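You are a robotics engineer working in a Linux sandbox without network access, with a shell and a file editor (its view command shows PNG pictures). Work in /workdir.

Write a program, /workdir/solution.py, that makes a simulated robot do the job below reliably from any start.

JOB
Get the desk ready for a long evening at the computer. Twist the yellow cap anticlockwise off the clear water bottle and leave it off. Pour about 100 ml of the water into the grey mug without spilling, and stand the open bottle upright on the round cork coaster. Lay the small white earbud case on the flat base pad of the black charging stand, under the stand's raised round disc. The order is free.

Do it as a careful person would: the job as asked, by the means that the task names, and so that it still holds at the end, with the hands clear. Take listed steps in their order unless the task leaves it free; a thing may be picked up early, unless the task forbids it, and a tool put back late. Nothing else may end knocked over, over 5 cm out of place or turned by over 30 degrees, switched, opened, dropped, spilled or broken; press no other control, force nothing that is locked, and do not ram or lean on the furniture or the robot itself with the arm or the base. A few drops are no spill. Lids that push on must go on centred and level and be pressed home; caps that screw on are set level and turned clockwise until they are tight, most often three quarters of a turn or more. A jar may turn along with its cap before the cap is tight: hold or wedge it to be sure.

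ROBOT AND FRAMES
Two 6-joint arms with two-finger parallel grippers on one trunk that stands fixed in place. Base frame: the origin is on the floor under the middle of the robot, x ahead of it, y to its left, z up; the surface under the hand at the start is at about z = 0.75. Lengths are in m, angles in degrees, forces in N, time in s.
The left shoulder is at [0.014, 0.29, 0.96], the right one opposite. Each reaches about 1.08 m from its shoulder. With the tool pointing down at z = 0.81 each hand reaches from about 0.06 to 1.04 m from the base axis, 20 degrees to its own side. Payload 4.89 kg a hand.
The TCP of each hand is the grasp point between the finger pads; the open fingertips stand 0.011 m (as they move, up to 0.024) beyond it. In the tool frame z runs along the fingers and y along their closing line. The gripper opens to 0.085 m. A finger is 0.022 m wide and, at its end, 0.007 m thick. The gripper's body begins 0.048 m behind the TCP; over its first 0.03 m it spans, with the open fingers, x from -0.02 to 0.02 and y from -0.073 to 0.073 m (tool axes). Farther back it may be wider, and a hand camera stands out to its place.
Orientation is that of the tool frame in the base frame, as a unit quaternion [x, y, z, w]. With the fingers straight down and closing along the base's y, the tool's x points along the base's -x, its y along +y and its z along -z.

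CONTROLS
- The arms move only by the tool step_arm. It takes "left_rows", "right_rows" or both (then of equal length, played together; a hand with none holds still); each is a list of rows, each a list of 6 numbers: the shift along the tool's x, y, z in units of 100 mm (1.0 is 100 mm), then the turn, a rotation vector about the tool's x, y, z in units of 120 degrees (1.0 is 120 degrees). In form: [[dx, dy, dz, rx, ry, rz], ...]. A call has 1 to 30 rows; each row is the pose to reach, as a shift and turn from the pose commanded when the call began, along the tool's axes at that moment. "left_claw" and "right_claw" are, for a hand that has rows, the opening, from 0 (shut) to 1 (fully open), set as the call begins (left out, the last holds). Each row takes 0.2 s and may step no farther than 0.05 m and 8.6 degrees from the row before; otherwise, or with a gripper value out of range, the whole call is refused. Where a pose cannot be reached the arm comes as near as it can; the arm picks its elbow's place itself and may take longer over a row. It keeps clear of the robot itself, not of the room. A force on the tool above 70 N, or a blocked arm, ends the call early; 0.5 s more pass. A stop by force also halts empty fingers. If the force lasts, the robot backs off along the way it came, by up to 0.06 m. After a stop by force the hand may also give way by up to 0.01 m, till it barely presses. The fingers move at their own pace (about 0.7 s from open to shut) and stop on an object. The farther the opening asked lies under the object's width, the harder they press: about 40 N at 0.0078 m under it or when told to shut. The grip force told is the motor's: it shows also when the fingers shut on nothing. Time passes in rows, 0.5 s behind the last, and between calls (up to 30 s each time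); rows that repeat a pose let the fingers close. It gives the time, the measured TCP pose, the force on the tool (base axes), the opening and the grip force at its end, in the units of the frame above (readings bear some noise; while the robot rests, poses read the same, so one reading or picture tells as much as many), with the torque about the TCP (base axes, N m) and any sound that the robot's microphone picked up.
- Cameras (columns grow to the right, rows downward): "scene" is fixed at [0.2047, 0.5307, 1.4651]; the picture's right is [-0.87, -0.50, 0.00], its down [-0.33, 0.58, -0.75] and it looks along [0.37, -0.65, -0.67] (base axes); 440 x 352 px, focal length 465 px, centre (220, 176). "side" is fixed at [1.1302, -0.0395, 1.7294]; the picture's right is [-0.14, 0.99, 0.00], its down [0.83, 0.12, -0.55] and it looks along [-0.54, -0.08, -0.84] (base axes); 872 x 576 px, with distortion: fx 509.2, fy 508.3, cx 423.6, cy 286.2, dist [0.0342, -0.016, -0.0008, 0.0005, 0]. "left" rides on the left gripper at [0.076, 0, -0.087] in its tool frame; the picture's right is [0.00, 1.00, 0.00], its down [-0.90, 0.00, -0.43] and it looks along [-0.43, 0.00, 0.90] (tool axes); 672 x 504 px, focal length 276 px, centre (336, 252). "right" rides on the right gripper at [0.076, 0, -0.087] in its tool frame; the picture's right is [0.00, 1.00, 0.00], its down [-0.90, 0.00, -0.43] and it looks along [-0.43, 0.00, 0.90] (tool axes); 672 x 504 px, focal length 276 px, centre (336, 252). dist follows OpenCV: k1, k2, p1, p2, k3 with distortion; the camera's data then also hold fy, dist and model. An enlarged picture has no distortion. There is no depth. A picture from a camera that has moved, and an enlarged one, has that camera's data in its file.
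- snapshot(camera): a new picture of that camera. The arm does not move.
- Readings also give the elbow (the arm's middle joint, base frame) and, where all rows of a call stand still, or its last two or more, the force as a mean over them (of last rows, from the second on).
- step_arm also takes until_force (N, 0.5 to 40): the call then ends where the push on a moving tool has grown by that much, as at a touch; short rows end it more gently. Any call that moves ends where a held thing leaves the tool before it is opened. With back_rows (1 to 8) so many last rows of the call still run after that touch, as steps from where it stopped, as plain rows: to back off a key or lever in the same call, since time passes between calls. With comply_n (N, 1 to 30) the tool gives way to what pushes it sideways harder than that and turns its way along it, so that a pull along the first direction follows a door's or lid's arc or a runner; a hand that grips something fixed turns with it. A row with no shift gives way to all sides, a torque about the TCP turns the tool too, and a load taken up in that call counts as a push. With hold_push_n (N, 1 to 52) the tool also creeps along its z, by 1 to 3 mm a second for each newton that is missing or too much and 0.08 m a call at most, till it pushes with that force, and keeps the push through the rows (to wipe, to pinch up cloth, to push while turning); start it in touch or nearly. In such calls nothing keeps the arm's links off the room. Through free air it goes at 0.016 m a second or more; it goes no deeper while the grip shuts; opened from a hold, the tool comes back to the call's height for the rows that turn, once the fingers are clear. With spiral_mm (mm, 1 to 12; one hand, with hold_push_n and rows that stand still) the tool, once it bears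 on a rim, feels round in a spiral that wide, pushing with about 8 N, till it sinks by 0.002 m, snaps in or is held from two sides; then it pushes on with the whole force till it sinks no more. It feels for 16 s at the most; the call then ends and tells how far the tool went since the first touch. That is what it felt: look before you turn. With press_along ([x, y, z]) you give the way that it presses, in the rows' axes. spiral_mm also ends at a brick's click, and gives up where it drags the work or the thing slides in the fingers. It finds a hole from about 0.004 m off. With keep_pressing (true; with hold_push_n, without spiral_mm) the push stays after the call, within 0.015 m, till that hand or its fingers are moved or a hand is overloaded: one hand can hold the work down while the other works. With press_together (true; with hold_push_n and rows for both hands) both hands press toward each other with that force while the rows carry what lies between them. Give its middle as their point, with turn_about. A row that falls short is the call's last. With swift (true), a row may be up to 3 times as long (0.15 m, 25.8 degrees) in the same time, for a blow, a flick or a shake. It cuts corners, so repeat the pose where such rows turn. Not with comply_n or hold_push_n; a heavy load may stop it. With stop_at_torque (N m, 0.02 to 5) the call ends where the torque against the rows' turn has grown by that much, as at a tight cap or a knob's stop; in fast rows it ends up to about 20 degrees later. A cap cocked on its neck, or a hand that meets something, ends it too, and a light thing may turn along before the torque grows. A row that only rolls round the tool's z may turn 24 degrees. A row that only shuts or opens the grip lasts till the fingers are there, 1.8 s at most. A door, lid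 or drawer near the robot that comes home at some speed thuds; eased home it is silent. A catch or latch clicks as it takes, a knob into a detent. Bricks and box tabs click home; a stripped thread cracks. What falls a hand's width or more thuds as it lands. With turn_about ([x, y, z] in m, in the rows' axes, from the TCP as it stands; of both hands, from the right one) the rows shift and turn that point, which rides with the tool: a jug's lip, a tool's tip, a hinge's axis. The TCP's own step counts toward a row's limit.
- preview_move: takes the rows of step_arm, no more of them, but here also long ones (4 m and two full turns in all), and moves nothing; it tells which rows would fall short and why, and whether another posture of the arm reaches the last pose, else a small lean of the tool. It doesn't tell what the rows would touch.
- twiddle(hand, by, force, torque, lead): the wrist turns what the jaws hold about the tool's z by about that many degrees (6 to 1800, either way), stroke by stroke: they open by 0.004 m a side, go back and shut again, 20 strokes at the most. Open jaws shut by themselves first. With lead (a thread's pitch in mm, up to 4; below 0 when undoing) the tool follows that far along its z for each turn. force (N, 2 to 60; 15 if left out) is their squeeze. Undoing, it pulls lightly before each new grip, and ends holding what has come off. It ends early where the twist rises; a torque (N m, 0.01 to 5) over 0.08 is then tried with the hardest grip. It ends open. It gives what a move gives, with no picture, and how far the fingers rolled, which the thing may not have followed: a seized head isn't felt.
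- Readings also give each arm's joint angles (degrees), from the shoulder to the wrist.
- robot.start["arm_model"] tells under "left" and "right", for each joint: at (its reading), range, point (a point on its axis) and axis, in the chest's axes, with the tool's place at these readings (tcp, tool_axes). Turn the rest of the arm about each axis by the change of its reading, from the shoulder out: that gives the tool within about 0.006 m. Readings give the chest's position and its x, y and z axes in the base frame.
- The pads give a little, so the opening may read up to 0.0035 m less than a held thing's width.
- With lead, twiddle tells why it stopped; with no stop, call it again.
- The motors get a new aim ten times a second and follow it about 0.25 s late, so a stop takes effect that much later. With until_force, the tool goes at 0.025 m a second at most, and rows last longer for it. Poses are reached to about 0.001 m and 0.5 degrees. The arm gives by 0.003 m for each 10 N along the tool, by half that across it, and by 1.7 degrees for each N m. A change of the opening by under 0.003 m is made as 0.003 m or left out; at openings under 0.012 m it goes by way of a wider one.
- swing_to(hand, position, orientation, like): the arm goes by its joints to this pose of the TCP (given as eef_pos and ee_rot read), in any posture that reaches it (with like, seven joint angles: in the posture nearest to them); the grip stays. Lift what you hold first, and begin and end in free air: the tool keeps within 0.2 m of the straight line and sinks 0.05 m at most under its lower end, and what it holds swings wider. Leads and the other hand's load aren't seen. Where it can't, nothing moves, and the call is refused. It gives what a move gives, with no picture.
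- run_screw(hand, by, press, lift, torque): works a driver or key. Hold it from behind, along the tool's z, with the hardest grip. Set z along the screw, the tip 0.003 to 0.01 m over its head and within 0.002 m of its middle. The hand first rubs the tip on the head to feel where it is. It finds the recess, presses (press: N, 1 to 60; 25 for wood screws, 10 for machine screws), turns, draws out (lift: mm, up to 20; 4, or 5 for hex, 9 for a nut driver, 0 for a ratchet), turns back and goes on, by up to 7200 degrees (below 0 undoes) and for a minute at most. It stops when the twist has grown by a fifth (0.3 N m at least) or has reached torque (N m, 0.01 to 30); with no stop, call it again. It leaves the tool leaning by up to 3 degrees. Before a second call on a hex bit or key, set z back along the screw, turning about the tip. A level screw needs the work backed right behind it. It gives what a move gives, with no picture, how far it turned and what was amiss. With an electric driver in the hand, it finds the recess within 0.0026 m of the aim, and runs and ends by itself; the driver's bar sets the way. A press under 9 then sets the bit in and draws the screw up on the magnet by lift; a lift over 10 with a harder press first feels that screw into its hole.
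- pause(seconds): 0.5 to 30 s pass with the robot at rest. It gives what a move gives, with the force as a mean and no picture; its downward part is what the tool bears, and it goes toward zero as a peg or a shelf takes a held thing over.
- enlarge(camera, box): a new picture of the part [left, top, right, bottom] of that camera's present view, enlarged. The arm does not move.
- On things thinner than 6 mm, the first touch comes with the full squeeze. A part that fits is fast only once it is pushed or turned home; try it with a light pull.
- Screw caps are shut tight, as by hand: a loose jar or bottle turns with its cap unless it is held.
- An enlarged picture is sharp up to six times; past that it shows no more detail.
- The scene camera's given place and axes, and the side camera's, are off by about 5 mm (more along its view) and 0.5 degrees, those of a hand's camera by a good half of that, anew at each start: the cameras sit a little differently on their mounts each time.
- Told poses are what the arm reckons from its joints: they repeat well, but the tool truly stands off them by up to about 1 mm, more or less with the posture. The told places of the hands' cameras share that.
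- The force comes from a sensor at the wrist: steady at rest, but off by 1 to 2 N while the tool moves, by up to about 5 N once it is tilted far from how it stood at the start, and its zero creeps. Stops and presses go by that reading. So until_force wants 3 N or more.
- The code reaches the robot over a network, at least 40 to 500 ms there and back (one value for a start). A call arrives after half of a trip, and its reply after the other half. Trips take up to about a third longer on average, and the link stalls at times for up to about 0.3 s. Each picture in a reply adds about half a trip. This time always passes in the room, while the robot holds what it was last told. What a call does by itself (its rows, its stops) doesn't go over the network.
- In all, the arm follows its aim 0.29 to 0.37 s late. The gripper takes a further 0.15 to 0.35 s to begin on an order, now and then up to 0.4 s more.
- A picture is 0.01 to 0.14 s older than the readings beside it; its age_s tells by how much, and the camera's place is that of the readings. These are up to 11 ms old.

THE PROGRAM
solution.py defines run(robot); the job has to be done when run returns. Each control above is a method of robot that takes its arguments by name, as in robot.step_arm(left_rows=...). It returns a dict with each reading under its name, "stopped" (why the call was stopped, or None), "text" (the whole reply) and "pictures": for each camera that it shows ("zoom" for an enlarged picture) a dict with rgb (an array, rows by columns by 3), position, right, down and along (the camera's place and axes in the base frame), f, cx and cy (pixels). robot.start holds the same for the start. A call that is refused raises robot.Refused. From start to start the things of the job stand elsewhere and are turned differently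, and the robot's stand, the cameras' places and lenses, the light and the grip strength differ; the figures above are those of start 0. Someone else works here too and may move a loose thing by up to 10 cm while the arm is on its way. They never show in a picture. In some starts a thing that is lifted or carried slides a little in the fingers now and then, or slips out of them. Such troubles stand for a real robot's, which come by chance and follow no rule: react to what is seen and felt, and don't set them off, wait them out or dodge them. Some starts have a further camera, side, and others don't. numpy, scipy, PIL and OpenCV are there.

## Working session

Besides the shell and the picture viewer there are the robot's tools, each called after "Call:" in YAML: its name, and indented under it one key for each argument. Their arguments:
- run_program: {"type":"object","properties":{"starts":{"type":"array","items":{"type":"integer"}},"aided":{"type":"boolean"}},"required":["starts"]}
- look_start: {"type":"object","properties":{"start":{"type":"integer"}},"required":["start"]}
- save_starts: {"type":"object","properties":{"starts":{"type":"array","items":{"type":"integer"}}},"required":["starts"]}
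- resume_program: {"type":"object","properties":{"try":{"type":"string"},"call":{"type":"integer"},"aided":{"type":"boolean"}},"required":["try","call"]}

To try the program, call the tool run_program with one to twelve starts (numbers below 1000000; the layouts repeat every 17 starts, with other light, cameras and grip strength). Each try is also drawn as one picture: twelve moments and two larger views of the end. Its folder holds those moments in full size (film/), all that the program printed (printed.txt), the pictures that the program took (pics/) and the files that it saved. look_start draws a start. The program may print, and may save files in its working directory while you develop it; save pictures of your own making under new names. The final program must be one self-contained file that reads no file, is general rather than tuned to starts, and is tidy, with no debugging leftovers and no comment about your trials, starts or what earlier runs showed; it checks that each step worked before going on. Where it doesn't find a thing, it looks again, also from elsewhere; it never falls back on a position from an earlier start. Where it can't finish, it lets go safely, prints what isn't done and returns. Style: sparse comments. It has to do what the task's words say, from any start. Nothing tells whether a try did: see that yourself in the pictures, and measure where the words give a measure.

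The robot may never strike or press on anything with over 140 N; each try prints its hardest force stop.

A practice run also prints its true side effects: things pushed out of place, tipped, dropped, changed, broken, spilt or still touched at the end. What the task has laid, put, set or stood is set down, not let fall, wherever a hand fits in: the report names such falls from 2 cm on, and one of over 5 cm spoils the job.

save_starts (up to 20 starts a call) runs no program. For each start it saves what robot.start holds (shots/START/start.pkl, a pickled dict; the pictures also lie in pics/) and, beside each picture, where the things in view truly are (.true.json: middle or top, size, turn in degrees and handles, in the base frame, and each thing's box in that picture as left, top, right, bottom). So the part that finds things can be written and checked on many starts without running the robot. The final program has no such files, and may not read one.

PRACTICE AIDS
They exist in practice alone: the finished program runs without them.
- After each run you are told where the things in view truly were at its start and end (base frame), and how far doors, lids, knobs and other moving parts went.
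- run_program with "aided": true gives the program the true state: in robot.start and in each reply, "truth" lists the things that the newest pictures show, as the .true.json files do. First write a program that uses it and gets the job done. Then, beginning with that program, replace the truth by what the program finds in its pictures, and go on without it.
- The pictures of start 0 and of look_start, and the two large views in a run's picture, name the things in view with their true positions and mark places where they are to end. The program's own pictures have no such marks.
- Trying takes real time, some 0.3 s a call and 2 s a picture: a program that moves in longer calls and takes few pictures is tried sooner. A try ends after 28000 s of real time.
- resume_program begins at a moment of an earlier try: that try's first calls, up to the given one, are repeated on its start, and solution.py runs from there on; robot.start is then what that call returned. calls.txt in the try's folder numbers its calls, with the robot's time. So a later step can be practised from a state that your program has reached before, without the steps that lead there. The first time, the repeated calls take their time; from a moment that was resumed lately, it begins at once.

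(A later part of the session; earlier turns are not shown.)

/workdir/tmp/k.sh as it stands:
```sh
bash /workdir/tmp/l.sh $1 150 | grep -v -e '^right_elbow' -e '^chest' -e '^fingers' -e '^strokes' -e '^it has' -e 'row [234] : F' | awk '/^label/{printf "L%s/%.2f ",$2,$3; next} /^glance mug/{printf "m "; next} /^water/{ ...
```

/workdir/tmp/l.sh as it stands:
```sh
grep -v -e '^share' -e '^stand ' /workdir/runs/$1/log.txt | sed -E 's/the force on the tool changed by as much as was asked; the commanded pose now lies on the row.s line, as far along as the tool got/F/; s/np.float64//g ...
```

```bash
cd /workdir && cat dev/p2_motion.py
```

```text
# ---------------------------------------------------------------- keeping clear

class Desk:
    """Where things stand. Bodies are tested against them as rows of spheres (x, y, z, radius)."""
    SIZES = {'bottle': (BOTTLE_R + 0.002, CAP_TOP), 'cap': (CAP_R + 0.002, CAP_H), 'mug': (MUG_R + 0.001, MUG_H),
             'coaster': (COASTER_R, COASTER_H), 'case': (0.034, CASE_H)}

    def __init__(self):
        self.places = {}
        self.handle = None
        self.clutter, self.front, self.layers = None, None, []

    def set_clutter(self, clutter):
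        """Takes things lying about to be no higher than they are wide, but for the lamp's broad foot on the left."""
        def wide(cells, grown):
            small, large = (cv2.getStructuringElement(cv2.MORPH_ELLIPSE, (n, n)) for n in (cells, grown))
            return cv2.dilate(cv2.erode(clutter.astype(np.uint8), small), large) & clutter

        left = grid(*MAP_AREA, MAP_STEP)[..., 1] > 0.2
        layers = ((0.013, wide(1, 1)), (0.026, wide(5, 9)), (0.042, wide(9, 17)), (0.42, wide(31, 11) & left))
        self.clutter = clutter
        self.layers = [(height, cv2.distanceTransform(1 - cells, cv2.DIST_L2, 5) * MAP_STEP - MAP_STEP / 2)
                       for height, cells in layers]

    def claim(self, name):
        """Takes a known thing's footprint out of the clutter."""
        place = self.places[name]
        u, v, _ = np.moveaxis(np.abs((grid(*MAP_AREA, MAP_STEP) - at(place)) @ spin(place[2])), -1, 0)
        if name == 'case':
            own = (u < CASE_L / 2 + 0.009) & (v < CASE_W / 2 + 0.009)
        else:
            own = np.hypot(u, v) < {'bottle': 0.05, 'coaster': 0.065}.get(name, 0.095)
        self.set_clutter(large_parts(self.clutter & ~own, 12) > 0)

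    def posts(self, skip):
        posts = [(*p[:2], *self.SIZES[name]) for name, p in self.places.items() if name not in (*skip, 'stand')]
        if 'stand' in self.places and 'stand' not in skip:
            stand = self.places['stand']
            posts += [(*(at(stand) + spin(stand[2]) @ [0.013, y, 0])[:2], 0.048, 0.165) for y in (-0.03, 0, 0.03)]
        if 'mug' in self.places and 'mug' not in skip:
            mug = at(self.places['mug'])
            if self.handle is None:
                posts.append((*mug[:2], 0.078, 0.084))
            else:
                posts += [(*(mug + r * heading(self.handle))[:2], 0.013, h) for r, h in ((0.05, 0.085), (0.066, 0.08))]
        return posts

    def room(self, spheres, skip=()):
        x, y, height, radius = (spheres - [0, 0, DESK, 0]).reshape(-1, 4).T
        gaps = [np.hypot(np.maximum(x - 0.16, 0), np.maximum(height - 0.05, 0))]
        if 'top' not in skip:
            gaps.append(height)
        if 'stand' in self.places and 'stand' not in skip:
            gaps.append(self.places['stand'][0] - x)
        for px, py, r, h in self.posts(skip):
            gaps.append(np.hypot(np.maximum(np.hypot(x - px, y - py) - r, 0), np.maximum(height - h, 0)))
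        if 'clutter' not in skip:
            for h, distance in self.layers:
                gaps.append(np.hypot(on_map(distance, x, y), np.maximum(height - h, 0)))
        return (np.min(gaps, axis=0) - radius).reshape(spheres.shape[:-1])

    def free_spots(self, near, keep_off=()):
        """Places on the bare desk top, roomy and near ones first."""
        spots = grid(*WORK_AREA, 0.02).reshape(-1, 3)
        room = self.room(np.c_[spots, np.zeros(len(spots))], ('top',))
        room = np.minimum(room, spots[:, 0] - self.front - 0.02)
        for name, distance in keep_off:
            if name in self.places:
                room = np.minimum(room, np.linalg.norm(spots - at(self.places[name]), axis=1) - distance)
        score = np.minimum(room, 0.07) - 0.12 * np.linalg.norm(spots - at(near), axis=1)
        return [spots[k] for k in np.argsort(-score) if room[k] > 0.035]


def gripper_spheres(width):
    tip = np.interp(width, [0.03, 0.058, 0.085], [0.0235, 0.02, 0.014])
    y = width / 2
    span = min(y + 0.04, 0.075)
    finger = [(x, y + 0.0035, tip - z, 0.004) for x in (-0.007, 0.007) for z in (0.004, 0.012, 0.02, 0.03)]
    finger += [(0, y + 0.012, -0.022, 0.014), (0, span - 0.019, -0.042, 0.019), (0, span - 0.021, -0.065, 0.022),
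               (0, 0.02, -0.07, 0.022), (0, 0.03, -0.095, 0.03)]
    body = [(0.083, 0, -0.095, 0.018), (0.055, 0, -0.1, 0.018), (-0.04, 0, -0.098, 0.024),
            (0, 0, -0.12, 0.04), (0, 0, -0.16, 0.04), (0, 0, -0.2, 0.042)]
    return np.vstack([finger, np.array(finger) * [1, -1, 1, 1], body])


def bottle_spheres(grip_height):
    """The bottle in the left tool's frame, with room under its foot for a slide."""
    sizes = [(h, 0.032) for h in (0.032, 0.055, 0.08, 0.105, 0.125)] + [(0.155, 0.025), (0.18, 0.018), (0.2, 0.017)]
    foot = [(h - grip_height, y, z, 0.008) for y, z, _ in circle(0.025, 8)[0] for h in (-0.002, 0.008)]
    return np.array([(h - grip_height, 0, 0, r) for h, r in sizes] + foot)


# ---------------------------------------------------------------- arms
# A pose is (x, y, z, yaw, dip, roll), the angles as aim() takes them.

UPPER, FORE, OFFSET, WRIST, HAND = 0.425, 0.392, 0.134, 0.1, 0.242
SHOULDER = np.array([0.06, -0.42, 0.96])
LIMITS = np.array([[-150, 150], [-80, 105], [14, 155], [-60, 265], [-150, 150], [-176, 176]])
OPEN = 0.085
NO_LOAD = np.zeros((0, 4))


def reach(position, axes, flip):
    """Joint angles and link spheres of the right arm at a tool pose; None where it is out of reach."""
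    z = axes[:, 2]
    centre = position - HAND * z - SHOULDER
    radius = math.hypot(*centre[:2])
    if radius <= OFFSET:
        return None
    pan = bearing(centre) - math.degrees(math.asin(OFFSET / radius))
    out, side = heading(pan), heading(pan + 90)
    bend = flip * math.acos(np.clip(z @ side, -1, 1))
    pitch = math.atan2(-flip * z @ out, -flip * z[2])
    link = out * math.cos(pitch) - UP * math.sin(pitch)
    far, high = (centre - WRIST * link) @ out, (centre - WRIST * link)[2]
    cosine = (far ** 2 + high ** 2 - UPPER ** 2 - FORE ** 2) / (2 * UPPER * FORE)
    if abs(cosine) > 1:
        return None
    elbow = math.acos(cosine)
    lift = math.atan2(far, high) - math.atan2(FORE * math.sin(elbow), UPPER + FORE * cosine)
    roll = math.atan2(axes[:, 1] @ link, -axes[:, 0] @ link)
    joints = np.r_[pan, np.degrees([lift, elbow, lift + elbow - pitch, bend, roll])]
    joints[3] = wrap(joints[3] - 104) + 104
    if (joints < LIMITS[:, 0]).any() or (joints > LIMITS[:, 1]).any():
        return None
    knee, wrist = UPPER * (out * math.sin(lift) + UP * math.cos(lift)), out * far + UP * high
    points = np.vstack([np.linspace(0, knee, 5) + 0.138 * side, np.linspace(knee, wrist, 8),
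                        wrist + np.outer([0.07, 0.14], side), centre - np.outer([0.125, 0.05, 0], link),
                        centre - 0.02 * z])
    return joints, np.c_[points + SHOULDER, [0.065] * 6 + [0.05] * 7 + [0.045] * 6]


def line(corners, step=0.025, turn=7.0):
    """Poses along straight lines through the corners, without the first."""
    poses = []
    for a, b in zip(corners, corners[1:]):
        count = math.ceil(max(np.linalg.norm((b - a)[:3]) / step, np.abs((b - a)[3:]).sum() / turn) - 1e-6)
        poses += [a + (b - a) * (k + 1) / count for k in range(count)]
    return poses or [corners[-1]]


def shifted(pose, shift):
    return pose + np.r_[shift, 0, 0, 0]


class Arm:
    def __init__(self, robot, desk, side):
        self.robot, self.desk, self.side = robot, desk, side
        self.mirror = np.array([1, -1 if side == 'left' else 1, 1])
        self.flip, self.load, self.other = 1, NO_LOAD, None
        self.note(robot.start)
        yaw = wrap(bearing(self.axes[:, 1]) - 90)
        self.pose = np.r_[self.position, (yaw - 180, 90, 0) if side == 'left' else (yaw, 90, 180)]

    def note(self, reply):
        self.position = np.array(reply[self.side + '_eef_pos'])
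        self.axes = Rotation.from_quat(reply[self.side + '_ee_rot']).as_matrix()
        self.width = reply[self.side + '_width']
        self.force = np.array(reply[self.side + '_contact_force'])
        self.angles = reply[self.side + '_joint angles']
        return reply

    def tilted(self):
        """The measured angle between the tool's x and the vertical."""
        return math.degrees(math.atan2(math.hypot(*self.axes[:2, 0]), self.axes[2, 0]))

    def radial(self, point):
        return bearing(np.asarray(point)[:2] - (SHOULDER * self.mirror)[:2])

    def solve(self, pose, flip=None):
        return reach(pose[:3] * self.mirror, aim(*pose[3:]) * np.outer(self.mirror, self.mirror), flip or self.flip)

    def bodies(self, poses, width=None, load=None):
        """The arm's spheres at each pose; None if one is out of reach."""
        hand = np.vstack([gripper_spheres(width or self.width), self.load if load is None else load])
        bodies = []
        for pose in poses:
            solved = self.solve(pose)
            if solved is None:
                return None
            bodies.append(np.vstack([np.c_[hand[:, :3] @ aim(*pose[3:]).T + pose[:3], hand[:, 3]],
                                     solved[1] * np.r_[self.mirror, 1]]))
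        return np.array(bodies)

    def room(self, poses, skip=(), width=None, load=None, avoid=()):
        """Clearance at each pose from the things, the other arm and the spheres to avoid."""
        bodies = self.bodies(poses, width, load)
        if bodies is None:
            return np.full(len(poses), -1.0)
        room = self.desk.room(bodies, skip)
        for spheres in (*avoid, None if 'arm' in skip else self.other.bodies([self.other.pose])):
            if spheres is not None:
                room = np.minimum(room, between(bodies, spheres) - 0.01)
        return room.min(1)

    def route(self, goal, skip=(), margin=0.02):
        """The lowest and straightest clear way to the goal, as corners; None if there is none."""
        start = self.pose
        if self.room([goal], skip)[0] <= 0:
            return None
        aside = heading(bearing(goal - start) + 90)
        ways, climb = [(0, [start, goal])], 6 if len(self.load) else 2
        for lift in (0, 0.015, 0.03, 0.05, 0.07, 0.1, 0.14, 0.19, 0.25, 0.32, 0.4):
            a, b = (np.r_[p[:2], max(start[2], goal[2]) + lift, p[3:]] for p in (start, goal))
            for swerve in (0, 0.05, -0.05, 0.1, -0.1, 0.17, -0.17):
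                ways.append((climb * lift + abs(swerve), [start, a, shifted((a + b) / 2, swerve * aside), b, goal]))
        for _, corners in sorted(ways, key=lambda way: way[0]):
            poses = np.array([start] + line(corners))
            room = self.room(poses, skip)
            need = [room[k] + 0.15 * np.linalg.norm((poses - poses[k])[:, :3], axis=1) for k in (0, -1)]
            if room.min() > -0.5 and (room > np.minimum(np.minimum(*need), margin) - 0.001).all():
                return corners
        return None

    def travel(self, goal, skip=(), margin=0.02, step=0.035):
        corners = self.route(goal, skip, margin)
        if corners is None:
            raise Stuck(f'no clear way for the {self.side} hand')
        self.follow(line(corners, step))

    def move(self, goal, step=0.02):
        self.follow(line([self.pose, goal], step))

    def follow(self, poses, **options):
        """Goes through the poses. With until_force, tells whether something was touched."""
        for k in range(0, len(poses), 29):
            part = poses[k:k + 29]
            rows = [np.r_[self.axes.T @ (p[:3] - self.position) * 10,
                          Rotation.from_matrix(self.axes.T @ aim(*p[3:])).as_rotvec(degrees=True) / 120].tolist()
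                    for p in part + part[-1:]]
            reply = self.note(self.robot.step_arm(**{self.side + '_rows': rows}, **options))
            misses = [np.linalg.norm(p[:3] - self.position) + 0.05 * np.linalg.norm(aim(*p[3:]) - self.axes)
                      for p in [self.pose] + part]
            if reply['stopped'] or misses[-1] > 0.01:
                self.pose = np.r_[self.position, ([self.pose] + part)[int(np.argmin(misses))][3:]]
                log('stopped', self.side, reply['stopped'], self.pose, part[-1], self.force, self.width)  # dbg
                if options and 'force' in (reply['stopped'] or ''):
                    return True
                raise Stuck(f"the {self.side} hand stopped: {reply['stopped'] or 'it fell short'}")
            self.pose = part[-1]
        return False

    def feel(self, goal, force=4.0, step=0.002):
        """Moves gently to the goal; true if a touch, felt twice at the same place, ends the move."""
        last = None
        for _ in range(6):
            if not self.follow(line([self.pose, goal], step), until_force=force):
                return False
            if last is not None and np.linalg.norm(self.position - last) < 0.0015:
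                break
            last = self.position
        return True

    def grip(self, width):
        self.note(self.robot.step_arm(**{self.side + '_rows': [[0.0] * 6], self.side + '_claw': min(width / OPEN, 1.0)}))
        return self.width

    def rest(self, seconds):
        self.note(self.robot.pause(seconds=seconds))

    def swing(self, goal, flip):
        joints = self.solve(goal, flip)[0].tolist()
        self.note(self.robot.swing_to(hand=self.side, position=goal[:3].tolist(), like=joints[:2] + [0.0] + joints[2:],
                                      orientation=Rotation.from_matrix(aim(*goal[3:])).as_quat().tolist()))
        self.pose, self.flip = goal, 1 if self.angles[5] > 0 else -1


def between(these, those):
    """For each of these spheres, the gap to the nearest of those."""
    a, b = these.reshape(-1, 4), those.reshape(-1, 4)
    return ((cdist(a[:, :3], b[:, :3]) - b[:, 3]).min(1) - a[:, 3]).reshape(these.shape[:-1])
```

```bash
cd /workdir && cat dev/p1_vision.py
```

```text
# ---------------------------------------------------------------- pictures

EYE = np.array([0.076, 0.0, -0.087])
EYE_AXES = np.array([[0, 1, 0], [-0.9017, 0, -0.4323], [-0.4323, 0, 0.9017]]).T
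FRAME, FOCAL = (672, 504), 275.8
# The hand's own fingers and body in its camera's picture.
OWN_HAND = np.array([[0, 385], [140, 350], [195, 288], [255, 288], [245, 370], [245, 430], [427, 430],
                     [427, 370], [417, 288], [477, 288], [532, 350], [672, 385], [672, 504], [0, 504]])


class View:
    def __init__(self, picture, mount=np.zeros(6), tint=np.ones(3)):
        axes = np.column_stack([picture[k] for k in ('right', 'down', 'along')])
        self.eye = picture['position'] + axes @ mount[:3]
        self.axes = axes @ Rotation.from_rotvec(mount[3:]).as_matrix()
        self.f = picture['f']
        self.centre = np.array([picture['cx'], picture['cy']]) - 0.5
        self.rgb = picture['rgb'].astype(np.float32) / tint.astype(np.float32)
        self.seen = np.ones(self.rgb.shape[:2], np.float32)
        hand = (OWN_HAND - np.array(FRAME) / 2) * self.f / FOCAL + self.centre
        cv2.fillPoly(self.seen, [hand.astype(np.int32)], 0)
        self.channels = {}

    def pixel(self, points):
        c = (np.asarray(points) - self.eye) @ self.axes
        return c[..., :2] / np.maximum(c[..., 2:], 1e-3) * self.f + self.centre

    def ray(self, pixels):
        u = (np.asarray(pixels) - self.centre) / self.f
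        return np.concatenate([u, np.ones_like(u[..., :1])], -1) @ self.axes.T

    def channel(self, name):
        if name not in self.channels:
            r, g, b = cv2.split(cv2.GaussianBlur(self.rgb, (0, 0), 0.7) + 8)
            top, low = np.maximum(np.maximum(r, g), b), np.minimum(np.minimum(r, g), b)
            hue = (g - b) / np.maximum(r - b, 4)
            self.channels[name] = {
                'light': lambda: np.log((r + g + b) / 3),
                'white': lambda: np.clip(2 * low - top, 0, 255) / 128,
                'yellow': lambda: np.clip((np.minimum(r, g) - b) / top * 3 - 0.4, 0, 1) * np.clip(hue * 8 - 4.9, 0, 1),
                'cork': lambda: np.clip((r - b) / 70, 0, 1),
                'blue': lambda: np.log(b / r),
            }[name]().astype(np.float32)
        return self.channels[name]

    def read(self, image, pixels):
        """Values of an image at rows by columns of pixels; NaN where they are not seen."""
        image = self.channel(image) if isinstance(image, str) else image
        u = pixels.astype(np.float32)
        values = cv2.remap(image, u, None, cv2.INTER_LINEAR)
        values[cv2.remap(self.seen, u, None, cv2.INTER_LINEAR) < 0.99] = np.nan
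        return values

    def sample(self, image, points):
        return self.read(image, self.pixel(points))


def grid(x0, x1, y0, y1, step, height=0.0):
    x, y = np.meshgrid(np.arange(x0, x1, step), np.arange(y0, y1, step), indexing='ij')
    return np.stack([x, y, np.full_like(x, DESK + height)], -1)


def desk_tint(pictures):
    """Colour cast of the camera, taking the dark desk top as grey."""
    points = grid(0.5, 0.9, -0.4, 0.3, 0.005)
    views = [View(p) for p in pictures]
    colours = np.vstack([v.sample(v.rgb, points).reshape(-1, 3) for v in views])
    colours = colours[np.isfinite(colours[:, 0]) & (colours.min(1) > 20)]
    return np.median(colours / colours.mean(1, keepdims=True), axis=0)


def calibrate(pictures):
    """How the hand's camera sits on its mount, from features seen in several pictures."""
    sift = cv2.SIFT_create(contrastThreshold=0.012)
    found = []
    for p in pictures:
        grey = (np.sqrt(cv2.cvtColor(p['rgb'], cv2.COLOR_RGB2GRAY) / 255) * 255).astype(np.uint8)
        points, codes = sift.detectAndCompute(grey, View(p).seen.astype(np.uint8))
        found.append((np.array([k.pt for k in points]) - 0.25, codes))
    pairs = []
    for i in range(len(pictures)):
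        for j in range(i):
            if min(len(found[i][0]), len(found[j][0])) < 2:
                continue
            matches = cv2.BFMatcher().knnMatch(found[i][1], found[j][1], k=2)
            good = [(m.queryIdx, m.trainIdx) for m, n in matches if m.distance < 0.8 * n.distance]
            if good:
                a, b = np.array(good).T
                pairs.append((i, j, found[i][0][a], found[j][0][b]))
    bare = [dict(p, rgb=p['rgb'][:1, :1]) for p in pictures]

    def meet(mount):
        views = [View(p, mount) for p in bare]
        gaps, heights = [], []
        for i, j, a, b in pairs:
            ra, rb, base = views[i].ray(a), views[j].ray(b), views[j].eye - views[i].eye
            n = np.cross(ra, rb)
            nn = (n * n).sum(1) + 1e-12
            gaps.append(n @ base / np.sqrt(nn))
            heights.append(views[i].eye[2] + ra[:, 2] * (np.cross(base, rb) * n).sum(1) / nn - DESK)
        return np.concatenate(gaps), np.concatenate(heights)

    mount = np.zeros(6)
    if not pairs:
        return mount
    spread = np.array([0.003, 0.003, 0.006] + [math.radians(0.3)] * 3)
    for gate, level in ((0.012, None), (0.003, None), (0.002, 0.006), (0.002, 0.003)):
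        gaps, heights = meet(mount)
        use = (np.abs(gaps) < gate) & (heights > -0.03) & (heights < 0.25)
        if use.sum() < 40:
            return np.zeros(6)
        flat = np.zeros_like(use)
        if level:
            tries = np.arange(-0.022, 0.022, 0.0005)
            top = max(tries, key=lambda h: (use & (np.abs(heights - h) < 0.0015)).sum())
            flat = use & (np.abs(heights - top) < level)

        def misfit(x):
            gaps, heights = meet(x * spread)
            # The camera's height shows only against the desk top; till then it is held.
            return np.r_[gaps[use] / 0.0008, heights[flat] / 0.002, x, 0 if level else 1000 * EYE_AXES[2] @ x[:3]]

        mount = least_squares(misfit, mount / spread, loss='soft_l1', diff_step=1e-3, x_scale=1.0).x * spread
    return mount


def search(view, channel, outline, height, inside, outside, area, yaws, step, hidden):
    """Places (score, x, y, yaw) where the channel falls across the outline, at all but a few hidden points."""
    points = grid(*area, step, height)
    flat = view.sample(channel, points)
    rows, cols = flat.shape
    pad = int((np.abs(outline[0]).max() * 1.5 + outside) / step) + 2
    flat = np.pad(flat, pad, constant_values=np.nan)

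    def moved(offset):
        i, j = pad + np.round(offset[:2] / step).astype(int)
        return flat[i:i + rows, j:j + cols]

    scores = []
    for yaw in yaws:
        edge, normal = (part @ spin(yaw).T for part in outline)
        steps = np.nan_to_num([moved(p - inside * n) - moved(p + outside * n) for p, n in zip(edge, normal)])
        scores.append(np.sort(steps, axis=0)[hidden:hidden + 6].mean(0))
    best, turn = np.max(scores, axis=0), np.argmax(scores, axis=0)
    places = []
    for _ in range(3):
        i, j = np.unravel_index(best.argmax(), best.shape)
        places.append((best[i, j], *points[i, j, :2], yaws[turn[i, j]]))
        best[np.linalg.norm(points - points[i, j], axis=-1) < 0.03] = -1
    return places


def fit_edges(view, parts, place, reach=0.005, turns=False):
    """Refines a place (x, y, yaw). Each part is (channel, points, outward directions, tangents).

    Returns the place and the share of the points that lie on an edge falling outwards."""
    points, outward, tangent = (np.vstack([part[k] for part in parts]) for k in (1, 2, 3))
    owner = np.concatenate([[k] * len(part[1]) for k, part in enumerate(parts)])
    scale = view.f / np.linalg.norm(at(place, points[:, 2].mean()) - view.eye)
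    x = np.r_[place, 0.0]
    free = np.array([1, 1, turns, 1], bool)

    def pixels(x, shift=0):
        return view.pixel((points + outward * x[3] + shift) @ spin(x[2]).T + at(x))

    for width in (reach, reach / 2, reach / 3):
        here = pixels(x)
        normal = (pixels(x, tangent * 1e-4) - here)[:, ::-1] * [1, -1]
        normal /= np.linalg.norm(normal, axis=1, keepdims=True) + 1e-12
        normal *= np.sign(((pixels(x, outward * 1e-4) - here) * normal).sum(1, keepdims=True))
        offsets = np.linspace(-1, 1, 41) * max(width * scale, 2.5)
        lines = here[:, None] + offsets[None, :, None] * normal[:, None]
        values = np.zeros(lines.shape[:2], np.float32)
        for k, part in enumerate(parts):
            values[owner == k] = view.read(part[0], lines[owner == k])
        fall = np.nan_to_num(values[:, :-4] - values[:, 4:])
        target = lines[np.arange(len(lines)), fall.argmax(1) + 2]
        strong = fall.max(1) > 0.012
        if strong.sum() < 8:
            return np.asarray(place, float), 0.0

        def misfit(change):
            y = x.copy()
            y[free] += change
            return np.r_[(((pixels(y) - target) * normal).sum(1) / scale)[strong], y[3]] * 1000

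        fit = least_squares(misfit, np.zeros(free.sum()), loss='cauchy', f_scale=0.6,
                            x_scale=np.array([0.001, 0.001, 1, 0.001])[free])
        x[free] += fit.x
    close = (np.abs(fit.fun[:-1]) < max(1.0, 700 / scale)).sum() / len(points)
    return x[:3], close if abs(x[3]) < 0.003 else 0.0


def level_part(channel, outline, height):
    return channel, outline[0] + height * UP, outline[1], np.cross(UP, outline[1])


# channel, outline, height, inner and outer margin, least contrast
LOOKS = {
    'bottle': ('yellow', lambda n: circle(CAP_R, n), CAP_TOP - 0.004, 0.006, 0.014, 0.3),
    'neck': ('yellow', lambda n: circle(CAP_R, n), RING_H, 0.001, 0.006, 0.1),
    'mug': ('light', lambda n: circle(MUG_R - 0.0005, n), MUG_H - 0.001, 0.002, 0.005, 0.15),
    'coaster': ('cork', lambda n: circle(COASTER_R, n), COASTER_H - 0.001, 0.006, 0.006, 0.3),
    'case': ('white', lambda n: rounded(CASE_L - 0.001, CASE_W - 0.001, 0.012, n), CASE_H - 0.003, 0.005, 0.009, 0.4),
    'case on edge': ('white', lambda n: rounded(CASE_L - 0.001, CASE_H, 0.005, n), CASE_W - 0.012, 0.005, 0.009, 0.4),
    'puck': ('white', lambda n: circle(PUCK_R, n), PAD_H + PUCK[2], 0.009, 0.012, 0.4),
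}
STANCES = ('case', 'case on edge')
WORK_AREA = (0.34, 1.14, -0.7, 0.6)


def spot(view, name, near=None, radius=0.15):
    """Candidates (score, x, y, yaw) for a thing in one view, the best first."""
    channel, outline, height, inside, outside, least = LOOKS[name]
    area = WORK_AREA if near is None else (near[0] - radius, near[0] + radius, near[1] - radius, near[1] + radius)
    yaws = range(-90, 90, 15) if name in STANCES else (0,)
    places = search(view, channel, outline(16), height, inside, outside, area, yaws,
                    0.002 if near is None else 0.0015, 6 if name == 'coaster' else 2)
    return [p for p in places if p[0] > least]


def candidates(views, name):
    """Places (x, y, yaw, score) where views agree on a thing, the likeliest first."""
    found = np.array([p for view in views for p in spot(view, name)]).reshape(-1, 4)
    places = []
    while len(found):
        close = cdist(found[:, 1:3], found[:, 1:3]) < 0.015
        chosen = close[(close @ found[:, 0]).argmax()]
        group, found = found[chosen], found[~chosen]
        places.append(np.r_[np.median(group[:, 1:3], axis=0), group[group[:, 0].argmax(), 3], group[:, 0].sum()])
    return places


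def measure(view, name, near, radius):
    """The exact place (x, y, yaw) of a thing in a close view, or None."""
    channel, outline, height = LOOKS[name][:3]
    edge, normal = outline(64)
    for _, *place in spot(view, name, near, radius) + [(0, *near[:2], 0)] * (name == 'neck'):
        if name == 'bottle':
            # On the camera's side, the cap's outline is its lower edge.
            height = np.where(normal @ (view.eye - at(place)) > 0, RING_H - 0.0025, CAP_TOP - 0.0015)[:, None]
        place, share = fit_edges(view, [level_part(channel, (edge, normal), height)], place,
                                 0.008 if name == 'bottle' else 0.005, name in STANCES)
        log('share', name, share)  # dbg
        if name == 'mug' and np.nan_to_num(view.sample('cork', [at(place, height) + circle(0.008, 12)[0]])).mean() > 0.6:
            continue
        if name in STANCES and not case_shows(view, place, name):
            continue
        if name == 'case on edge' and lid_side(view, place) is None:
            continue
        if share > (0.4 if name == 'coaster' else 0.55):
            return place
    return None


def case_shows(view, place, stance):
    """Whether the case's top shows at this place: white, and crossed by no sharp edge."""
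    edge, normal = rounded(CASE_L, CASE_W, 0.012, 100)
    if stance == 'case':
        top = np.array([(edge - 0.006 * normal) * k + CASE_H * UP for k in (1, 0.5)])
    else:
        top = np.array([np.linspace([-0.018, y, CASE_W], [0.018, y, CASE_W], 28) for y in (-0.008, 0.008)])
    turned = spin(place[2]).T
    light, white = (np.nan_to_num(view.sample(name, at(place, -0.001) + top @ turned)) for name in ('light', 'white'))
    desk = np.nanmedian(np.r_[view.sample('white', [at(place) + (edge + 0.025 * normal) @ turned])[0], 0.4])
    return np.abs(light[:, 2:] - light[:, :-2]).max() < 0.4 and np.median(white) > desk + 0.35


def lid_comes_first(view, edge, across, along):
    """Whether the thin lid lies between this edge of the case and its dark seam; None if no seam shows."""
    steps = np.arange(-0.006, 0.027, 0.00025)
    points = edge + steps[:, None, None] * across + np.linspace(-0.009, 0.009, 11)[:, None] * along
    light = np.median(np.nan_to_num(view.sample('light', points)), axis=1).astype(np.float32)
    offsets = steps - steps[np.argmax(light[6:54] - light[:48]) + 3]
    dips = cv2.morphologyEx(light[:, None], cv2.MORPH_BLACKHAT, np.ones((21, 1), np.uint8))[:, 0]
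    dips[(offsets < 0.006) | (offsets > 0.02)] = 0
    log('seam', offsets[dips.argmax()], dips.max())  # dbg
    return bool(offsets[dips.argmax()] < CASE_H / 2) if dips.max() > 0.25 else None


def lid_side(view, place):
    """The bearing that the lid of a case on its edge faces; None if unclear."""
    far = place[2] + math.copysign(90, heading(place[2] + 90) @ (at(place) - view.eye))
    edge = at(place, CASE_W - 0.002) + heading(far) * CASE_H / 2
    first = lid_comes_first(view, edge, -heading(far), heading(place[2]))
    return None if first is None else far + 180 * (not first)


def lid_is_down(view, foot, yaw):
    """For a case lying flat with the middle of its underside at foot; None if it doesn't show so."""
    near = yaw + math.copysign(90, heading(yaw + 90) @ (view.eye - foot))
    return lid_comes_first(view, foot + 0.002 * UP + heading(near) * (CASE_W / 2 - 0.001), UP, heading(yaw))


def case_at_stand(view, stand):
    """The middle of a pale body of the case's size on or next to the stand's base, or None."""
    points = grid(stand[0] - 0.13, stand[0] + 0.06, stand[1] - 0.09, stand[1] + 0.09, 0.001, PAD_H + CASE_H / 2)
    light = view.sample('light', points)
    pale = np.nan_to_num(light) > np.nanpercentile(light, [50, 98]).mean()
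    pale = cv2.morphologyEx(pale.astype(np.uint8), cv2.MORPH_OPEN, np.ones((13, 13), np.uint8))
    count, labels = cv2.connectedComponents(pale)
    for k in range(1, count):
        body = labels == k
        if 0.9 < body.sum() * 1e-6 / (CASE_L * CASE_W) < 2 and np.median(light[body]) > np.nanmedian(light) + 0.5:
            return points[body].mean(0)
    return None


def cap_is_on(view, bottle):
    top = at(bottle, CAP_TOP - 0.002) + [circle(r, 12)[0] for r in (0.002, 0.004, 0.006)]
    log('cap top', np.nanmedian(view.sample('yellow', top)))  # dbg
    return np.nanmedian(view.sample('yellow', top)) > 0.5


def label_edge(view, position, axes):
    """How far up the left tool's x the thin green top edge of the bottle's label shows; None if unclear."""
    heights, around = np.arange(-0.03, 0.035, 0.0005), heading(np.linspace(-30, 30, 21)) * 0.031
    r, g, _ = cv2.split(cv2.GaussianBlur(view.rgb, (0, 0), 0.7) + 8)
    scores = []
    for slope in np.linspace(-0.4, 0.4, 17):
        wall = np.stack(np.broadcast_arrays(heights[:, None] + slope * around[:, 1], around[:, 1], -around[:, 0]), -1)
        green = np.nan_to_num(view.sample(np.log(g / r), position + wall @ axes.T))
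        scores.append(np.percentile(cv2.morphologyEx(green, cv2.MORPH_TOPHAT, np.ones((9, 1), np.uint8)), 20, axis=1))
    score = np.max(scores, axis=0)
    log('label', heights[score.argmax()], score.max(), score[np.abs(heights - heights[score.argmax()]) > 0.003].max())  # dbg
    return heights[score.argmax()] if score.max() > 0.05 else None


def puck_part(middle):
    facing = aim(180, -30)
    ring, out = (part @ facing.T for part in circle(PUCK_R, 28))
    return 'white', ring + middle + PAD_H * UP, out, np.cross(facing[:, 2], out)


def stand_parts():
    edge, normal = rounded(0.093, 0.111, 0.02, 140)
    front = normal[:, 0] < -0.45
    stem = np.linspace([0.04, 0, PAD_H + 0.004], [0.04, 0, PAD_H + 0.05], 10)
    side = np.tile([0.0, 1, 0], (10, 1))
    return [level_part('light', (edge[front] + [0.0135, 0, 0], normal[front]), PAD_H - 0.001), puck_part(PUCK),
            ('light', np.vstack([stem + 0.0042 * side, stem - 0.0042 * side]), np.vstack([-side, side]),
             np.tile(UP, (20, 1)))]


def measure_stand(view, near):
    """The pad's place (x, y, yaw): its white puck gives a first fix, the base's black front the turn."""
    parts = stand_parts()
    _, edge, normal, _ = parts[0]
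    stem = np.linspace([0.04, 0, PAD_H + 0.008], [0.04, 0, PAD_H + 0.05], 12)
    dark = np.vstack([edge - 0.007 * UP, stem])
    light = np.vstack([edge - 0.005 * normal, stem + [0, 0.009, 0]])

    def contrast(place):
        values = view.sample('light', np.array([light, dark]) @ spin(place[2]).T + at(place))
        return np.clip(np.nan_to_num(values[0] - values[1]), -1, 0.7).mean()

    for _, *puck in spot(view, 'puck', near):
        puck, roundness = fit_edges(view, [puck_part(PUCK * UP)], puck, 0.015)
        place = max((np.r_[(at(puck) - spin(yaw) @ PUCK)[:2], yaw] for yaw in range(-60, 61, 2)), key=contrast)
        fitted, share = fit_edges(view, parts, place, turns=True)
        log('stand', roundness, contrast(place), share, place, fitted)  # dbg
        if roundness > 0.6 and contrast(place) > 0.35 and share > 0.65:
            return fitted
    return None


def handle_bearing(views, mug):
    """Direction of the mug's handle: a pale bar beside the rim in every view. None if unclear."""
    yaws = np.arange(0, 360, 3)
    reach = np.linspace(0.046, 0.068, 8)
    height = np.interp(reach, [0.046, 0.056, 0.068], [0.078, 0.077, 0.067])
    bar = at(mug) + heading(yaws)[:, None] * reach[:, None] + height[:, None] * UP
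    side = heading(yaws + 90)[:, None] * 0.013
    scores = []
    for view in views:
        middle, left, right = (view.sample('light', bar + k * side) for k in (0, 1, -1))
        scores.append(np.clip(np.nan_to_num(middle - np.maximum(left, right)), -0.1, 0.3).mean(1))
    score = np.mean(scores, axis=0)
    best = yaws[score.argmax()]
    rival = score[np.abs(wrap(yaws - best)) > 25].max()
    return float(best) if score.max() > max(rival, 0) + 0.04 else None


MAP_AREA, MAP_STEP = (0.3, 1.15, -0.75, 0.7), 0.004


def on_map(image, x, y):
    i, j = (np.clip(np.round((v - low) / MAP_STEP).astype(int), 0, size - 1)
            for v, low, size in zip((x, y), MAP_AREA[::2], image.shape))
    return image[i, j]


def bareness(view):
    """1 where a picture shows plain dark desk top, 0 elsewhere."""
    light = view.channel('light')
    smooth = cv2.GaussianBlur(light, (0, 0), 1.0)
    edges = cv2.morphologyEx(smooth, cv2.MORPH_GRADIENT, np.ones((3, 3), np.uint8))
    usual = np.nanmedian(view.sample('light', grid(0.5, 0.9, -0.4, 0.3, 0.01)))
    around = cv2.medianBlur(np.clip(light * 40, 0, 255).astype(np.uint8), 61) / 40
    rgb = cv2.GaussianBlur(view.rgb, (0, 0), 1.2)
    colour = np.ptp(rgb, axis=2) / (rgb.max(2) + 20)
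    plain = (edges < 0.2) & (colour < 0.12) & (np.abs(smooth - around) < 0.4) & (np.abs(around - usual - 0.15) < 0.65)
    return large_parts(cv2.morphologyEx(plain.astype(np.uint8), cv2.MORPH_OPEN, np.ones((3, 3), np.uint8)), 4000)


def large_parts(mask, least):
    _, labels, stats, _ = cv2.connectedComponentsWithStats(mask.astype(np.uint8), connectivity=4)
    return ((stats[labels, cv2.CC_STAT_AREA] >= least) & (labels > 0)).astype(np.float32)


def clutter_map(views):
    """Cells of the desk that most views don't show as bare, and the x of the desk's front edge."""
    cells = grid(*MAP_AREA, MAP_STEP, 0.003)
    bare = np.array([view.sample(bareness(view), cells) for view in views])
    taken = (bare > 0.5).sum(0) <= 0.35 * np.isfinite(bare).sum(0)
    front = int(np.argmax(taken.mean(1) < 0.4))
    taken[:front + 2] = False
    return large_parts(taken, 12) > 0, cells[front, 0, 0]


def water_wall(view, mug):
    """Heights on the mug's far inner wall, and its blueness there."""
    heights = np.arange(-0.004, 0.075, 0.00025)
    radii = np.interp(heights, [MUG_FLOOR, MUG_H], MUG_BORE)
    around = heading(bearing(at(mug) - view.eye) + np.linspace(-40, 40, 41))
    wall = at(mug) + around * radii[:, None, None] + heights[:, None, None] * UP
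    sight = view.eye - wall
    mouth = wall + sight * ((MUG_H - heights)[:, None] / sight[..., 2])[..., None] - at(mug, MUG_H)
    blue = np.where(np.linalg.norm(mouth, axis=-1) < MUG_BORE[1] - 0.001, view.sample('blue', wall), np.nan)
    return heights, blue


def water_in(view, mug):
    """Millilitres in the mug, from the line where the bluish water meets the cream wall; None if unclear."""
    heights, blue = water_wall(view, mug)
    rows = np.isfinite(blue).sum(1) > 10
    # Tea stains are narrow brown lines; the closing wipes them out.
    clean = cv2.morphologyEx(np.nan_to_num(blue, nan=-9).astype(np.float32), cv2.MORPH_CLOSE, np.ones((25, 1), np.uint8))
    heights, blue = heights[rows], np.nanmedian(np.where(np.isfinite(blue), clean, np.nan)[rows], axis=1)
    if len(blue) < 100:
        return None
    band = np.convolve(blue, np.ones(10) / 10, 'valid')
    fall = band[:-12] - band[12:]
    if fall.max() < 0.02:
        return None
    depth = max(heights[fall.argmax() + 10] - MUG_FLOOR, 0)
    return math.pi * np.interp(depth / 2, [0, MUG_H - MUG_FLOOR], MUG_BORE) ** 2 * depth * 1e6
```

```bash
cd /workdir && cat tmp/m.py; cat tmp/t22.py; cat tmp/n.py; bash tmp/k.sh 018_start85 | head -120; ls runs | tail -30
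```

```text
import sys;sys.path.insert(0,'/workdir/tmp')
from mont import *
import os
out,cols,w=sys.argv[1],int(sys.argv[2]),int(sys.argv[3])
fs=sys.argv[4:]
cv2.imwrite(out,mont(fs,cols,w,[os.path.basename(f)[:-4] for f in fs]))
from t20 import *
import t2
t2.log=lambda *a: None
H={'bottle':(CAP_TOP,0.05),'mug':(MUG_H,.085),'coaster':(0,.085),'case':(CASE_H,.07),'stand':(.06,.1)}
def glances(R):
    m,t=calib(R); F=sorted(glob.glob(R+'/pics/*zoom.json'),key=lambda f:int(f.split('/')[-1].split('_')[0])); k=0; out=[]; capped=True
    for l in open(R+'/log.txt'):
        if l.startswith('cap top') and float(l.split()[2])<0.5: capped=False
        if 'come off' in l: capped=False
        if not l.startswith('glance'): continue
        name=l.split()[1]; v=[float(x) for x in re.findall(r'-?\d+\.\d*',l.replace('float64',''))]
        for j in range(k,min(k+5,len(F))):
            p=json.load(open(F[j]))
            for q in ('position','right','down','along'): p[q]=np.array(p[q])
            p['rgb']=np.zeros((1,1,3)); P=at(v[:2],H[name][0]); w=View(p)
            half=336/p['f']*((P-w.eye)@w.axes[:,2])*0.75
            if np.abs(w.pixel(P)-[336,252]).max()<60 and abs(half/H[name][1]-1)<0.2:
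                look={'bottle':'bottle' if capped else 'neck','case':'case on edge' if 'on edge' in l else 'case'}.get(name,name)
                out.append((F[j][:-5]+'.png',m,t,name,look,np.array(v[:2]),np.array(v[2:5]) if len(v)>2 else None)); k=j+1; break
    return out
if __name__=='__main__':
    rng=np.random.default_rng(0); import collections; C=collections.Counter()
    for R in sorted(sum([glob.glob('/workdir/runs/'+a) for a in sys.argv[3:]],[]))[int(sys.argv[1])::2]:
        for f,m,t,name,look,near,got in glances(R):
            if look not in sys.argv[2].split(','): continue
            v=View(load(f),m,t); G=[measure(v,look,near+rng.uniform(-.01,.01,2),H[name][1]) for _ in range(3)]+[got]; C[look]+=1
            ok=[g for g in G if g is not None]
            if len(ok)<4 or np.ptp(ok,axis=0)[:2].max()>0.0015 or np.ptp(wrap(np.array(ok)[:,2]-ok[0][2],180))>1.5: print(f[14:],look,[None if g is None else np.round((g-np.r_[near,0])*[1000,1000,1],1).tolist() for g in G],flush=True)
    print(C)
import sys,glob,json,numpy as np
# list zooms with camera heights
R='/workdir/runs/'+sys.argv[1]
for f in sorted(glob.glob(R+'/pics/*_zoom.json')):
    k=int(f.split('/')[-1][:3])
    if int(sys.argv[2])<=k<=int(sys.argv[3]): print(k,np.round(json.load(open(f))['position'],2).tolist(),end='; ')
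print()
mount [-0.0028 -0.0004 -0.0033 0.001 -0.0014 -0.0053] [1.0812 1.0155 0.9012]
survey 0.424 {'bottle': array([ 0.489, -0.047, 0. ]), 'mug': array([ 0.586, -0.384, 0. ]), 'coaster': array([0.504, 0.112, 0. ]), 'case': array([ 0.62
g:stand g:coaster m g:bottle side 0.026 [ 0.492 -0.0486 0.84 -35. 0. 0. ]
g:bottle g:bottle g:bottle L0.021/0.19 g:bottle cap top 0.8856
stopped: it has come off its thread and is still held [27.0, 12.1, 0.0, 99.5, 111.6, 89.8, -153.6] 0.0317
F put cap [ 0.0001 0.0003 -0.0014] [-0.6 0.6 0.1] 0.0317
g:bottle cap top 0.0
m pour plan ((-0.1128), (array([ 0.5866, -0.3843, 0. ]), -56, -1, 0.035), array([ 0.6365, -0.3506, 1.0141, -146. , 90. , 180. ]))
L0.0185/0.24 m W0.2:0 L0.017/0.14 m W45.1:0 L0.0165/0.09 m W70.2:0 L0.017/0.09 m W75.1:0 L0.0095/0.09 m W0.1:0 L0.01/0.22 side 0.032 [ 0.5041 0.1135 0.846 -25. 0. 0. ]
L0.01/0.19 g:coaster F stood [0.0003 0.0001 0.0145] [ 0.6 1. -4.5]
m g:bottle side 0.032 [ 0.5083 0.1116 0.846 -25. 0. 0. ]
g:bottle g:bottle g:bottle L0.0205/0.36 g:bottle cap top 0.0
m pour plan ((-0.1132), (array([ 0.587, -0.384, 0. ]), -56, -1, 0.035), array([ 0.6368, -0.3504, 1.0141, -146. , 90. , 180. ]))
L0.003/0.10 m W0.4:0 L0.0035/0.12 side 0.032 [ 0.5033 0.1119 0.846 -25. 0. 0. ]
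L0.0035/0.09 g:coaster F stood [ 0.0006 -0.0001 0.012 ] [ 0.5 0.7 -5. ]
m g:bottle side 0.032 [ 0.5078 0.1095 0.846 -25. 0. 0. ]
g:bottle g:bottle g:bottle L0.0195/0.32 g:bottle cap top 0.0
m pour plan ((-0.1132), (array([ 0.587 , -0.3841, 0. ]), -56, -1, 0.035), array([ 0.6368, -0.3505, 1.0141, -146. , 90. , 180. ]))
L0.0205/0.25 m W0.2:0 L0.0205/0.15 m W45.1:0 L0.019/0.16 m W70.0:0 L0.0195/0.13 m W75.2:0 L0.012/0.09 m W78.3:0 L0.0115/0.11 m W0.2:0 L0.0115/0.30 side 0.032 [ 0.5025 0.1113 0.846 -25. 0. 0. ]
L0.0115/0.21 g:coaster F stood [0.0004 0.0002 0.0055] [ 0.9 1. -4.8]
trouble the bottle kept sliding or did not stay on the coaster
m g:bottle side 0.032 [ 0.5041 0.1098 0.846 -25. 0. 0. ]
g:bottle g:bottle g:bottle L0.0205/0.30 g:bottle cap top 0.0
m pour plan ((-0.1132), (array([ 0.5868, -0.3841, 0. ]), -56, -1, 0.035), array([ 0.6367, -0.3505, 1.0141, -146. , 90. , 180. ]))
L-0.0045/0.02 m W0.2:0 L-0.0055/0.03 m W45.1:0 L-0.005/0.02 m W70.1:0 L-0.0045/0.02 m W75.1:0 L-0.005/0.02 m W78.2:0 L-0.005/0.02 m W80.2:0 L-0.005/0.03 m W82.0:10 L-0.0055/0.02 m W84.4:46 L-0.0055/0.02 m W86.5:83 L-0.006/0.02 m W86.9:94 m W0.2:93 side 0.032 [ 0.5039 0.1109 0.846 -25. 0. 0. ]
L0.0235/0.01 g:coaster F stood [ 0.001 -0.0001 0.0127] [1. 0.3 0.2]
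g:bottle(None) g:bottle g:coaster bottle on coaster [0.5239 0.1012 0. ] [0.5038 0.1111 0. ]
m g:bottle side 0.032 [ 0.5238 0.1012 0.846 -25. 0. 0. ]
g:bottle g:bottle g:bottle L0.0205/0.24 side 0.032 [ 0.5038 0.1111 0.846 -25. 0. 0. ]
L0.0205/0.19 g:coaster F stood [ 0.0008 -0.0003 0.0004] [ 0.6 0.7 -0.5]
g:bottle g:coaster bottle on coaster [0.5054 0.1099 0. ] [0.5032 0.1099 0. ]
m g:stand on pad None [ 0.9484 -0.0766 11.2906]
g:case slanted grasp 0.0191 [ 0.6256 -0.2517 0.7755 -69.6897 50. 180. ]
case held 0.058
seam 0.0158 0.5968
seam 0.0155 0.8067
F put case [0.0007 0.0005 0.0024] [-1. 1.2 -0.4] 0.058
g:stand on pad [ 0.9473 -0.0771 0.78 ] [ 0.948 -0.0765 11.1994]
g:bottle g:coaster bottle on coaster [0.5053 0.1099 0. ] [0.5031 0.1096 0. ]
015_start66
015_start67
016_start55
016_start66
016_start67
017_start68
017_start69
017_start70
017_start71
017_start72
017_start73
017_start74
017_start75
017_start76
017_start77
018_start78
018_start79
018_start80
018_start81
018_start82
018_start83
018_start84
018_start85
018_start86
018_start87
018_start88
018_start94
019_start68
019_start75
019_start82
```

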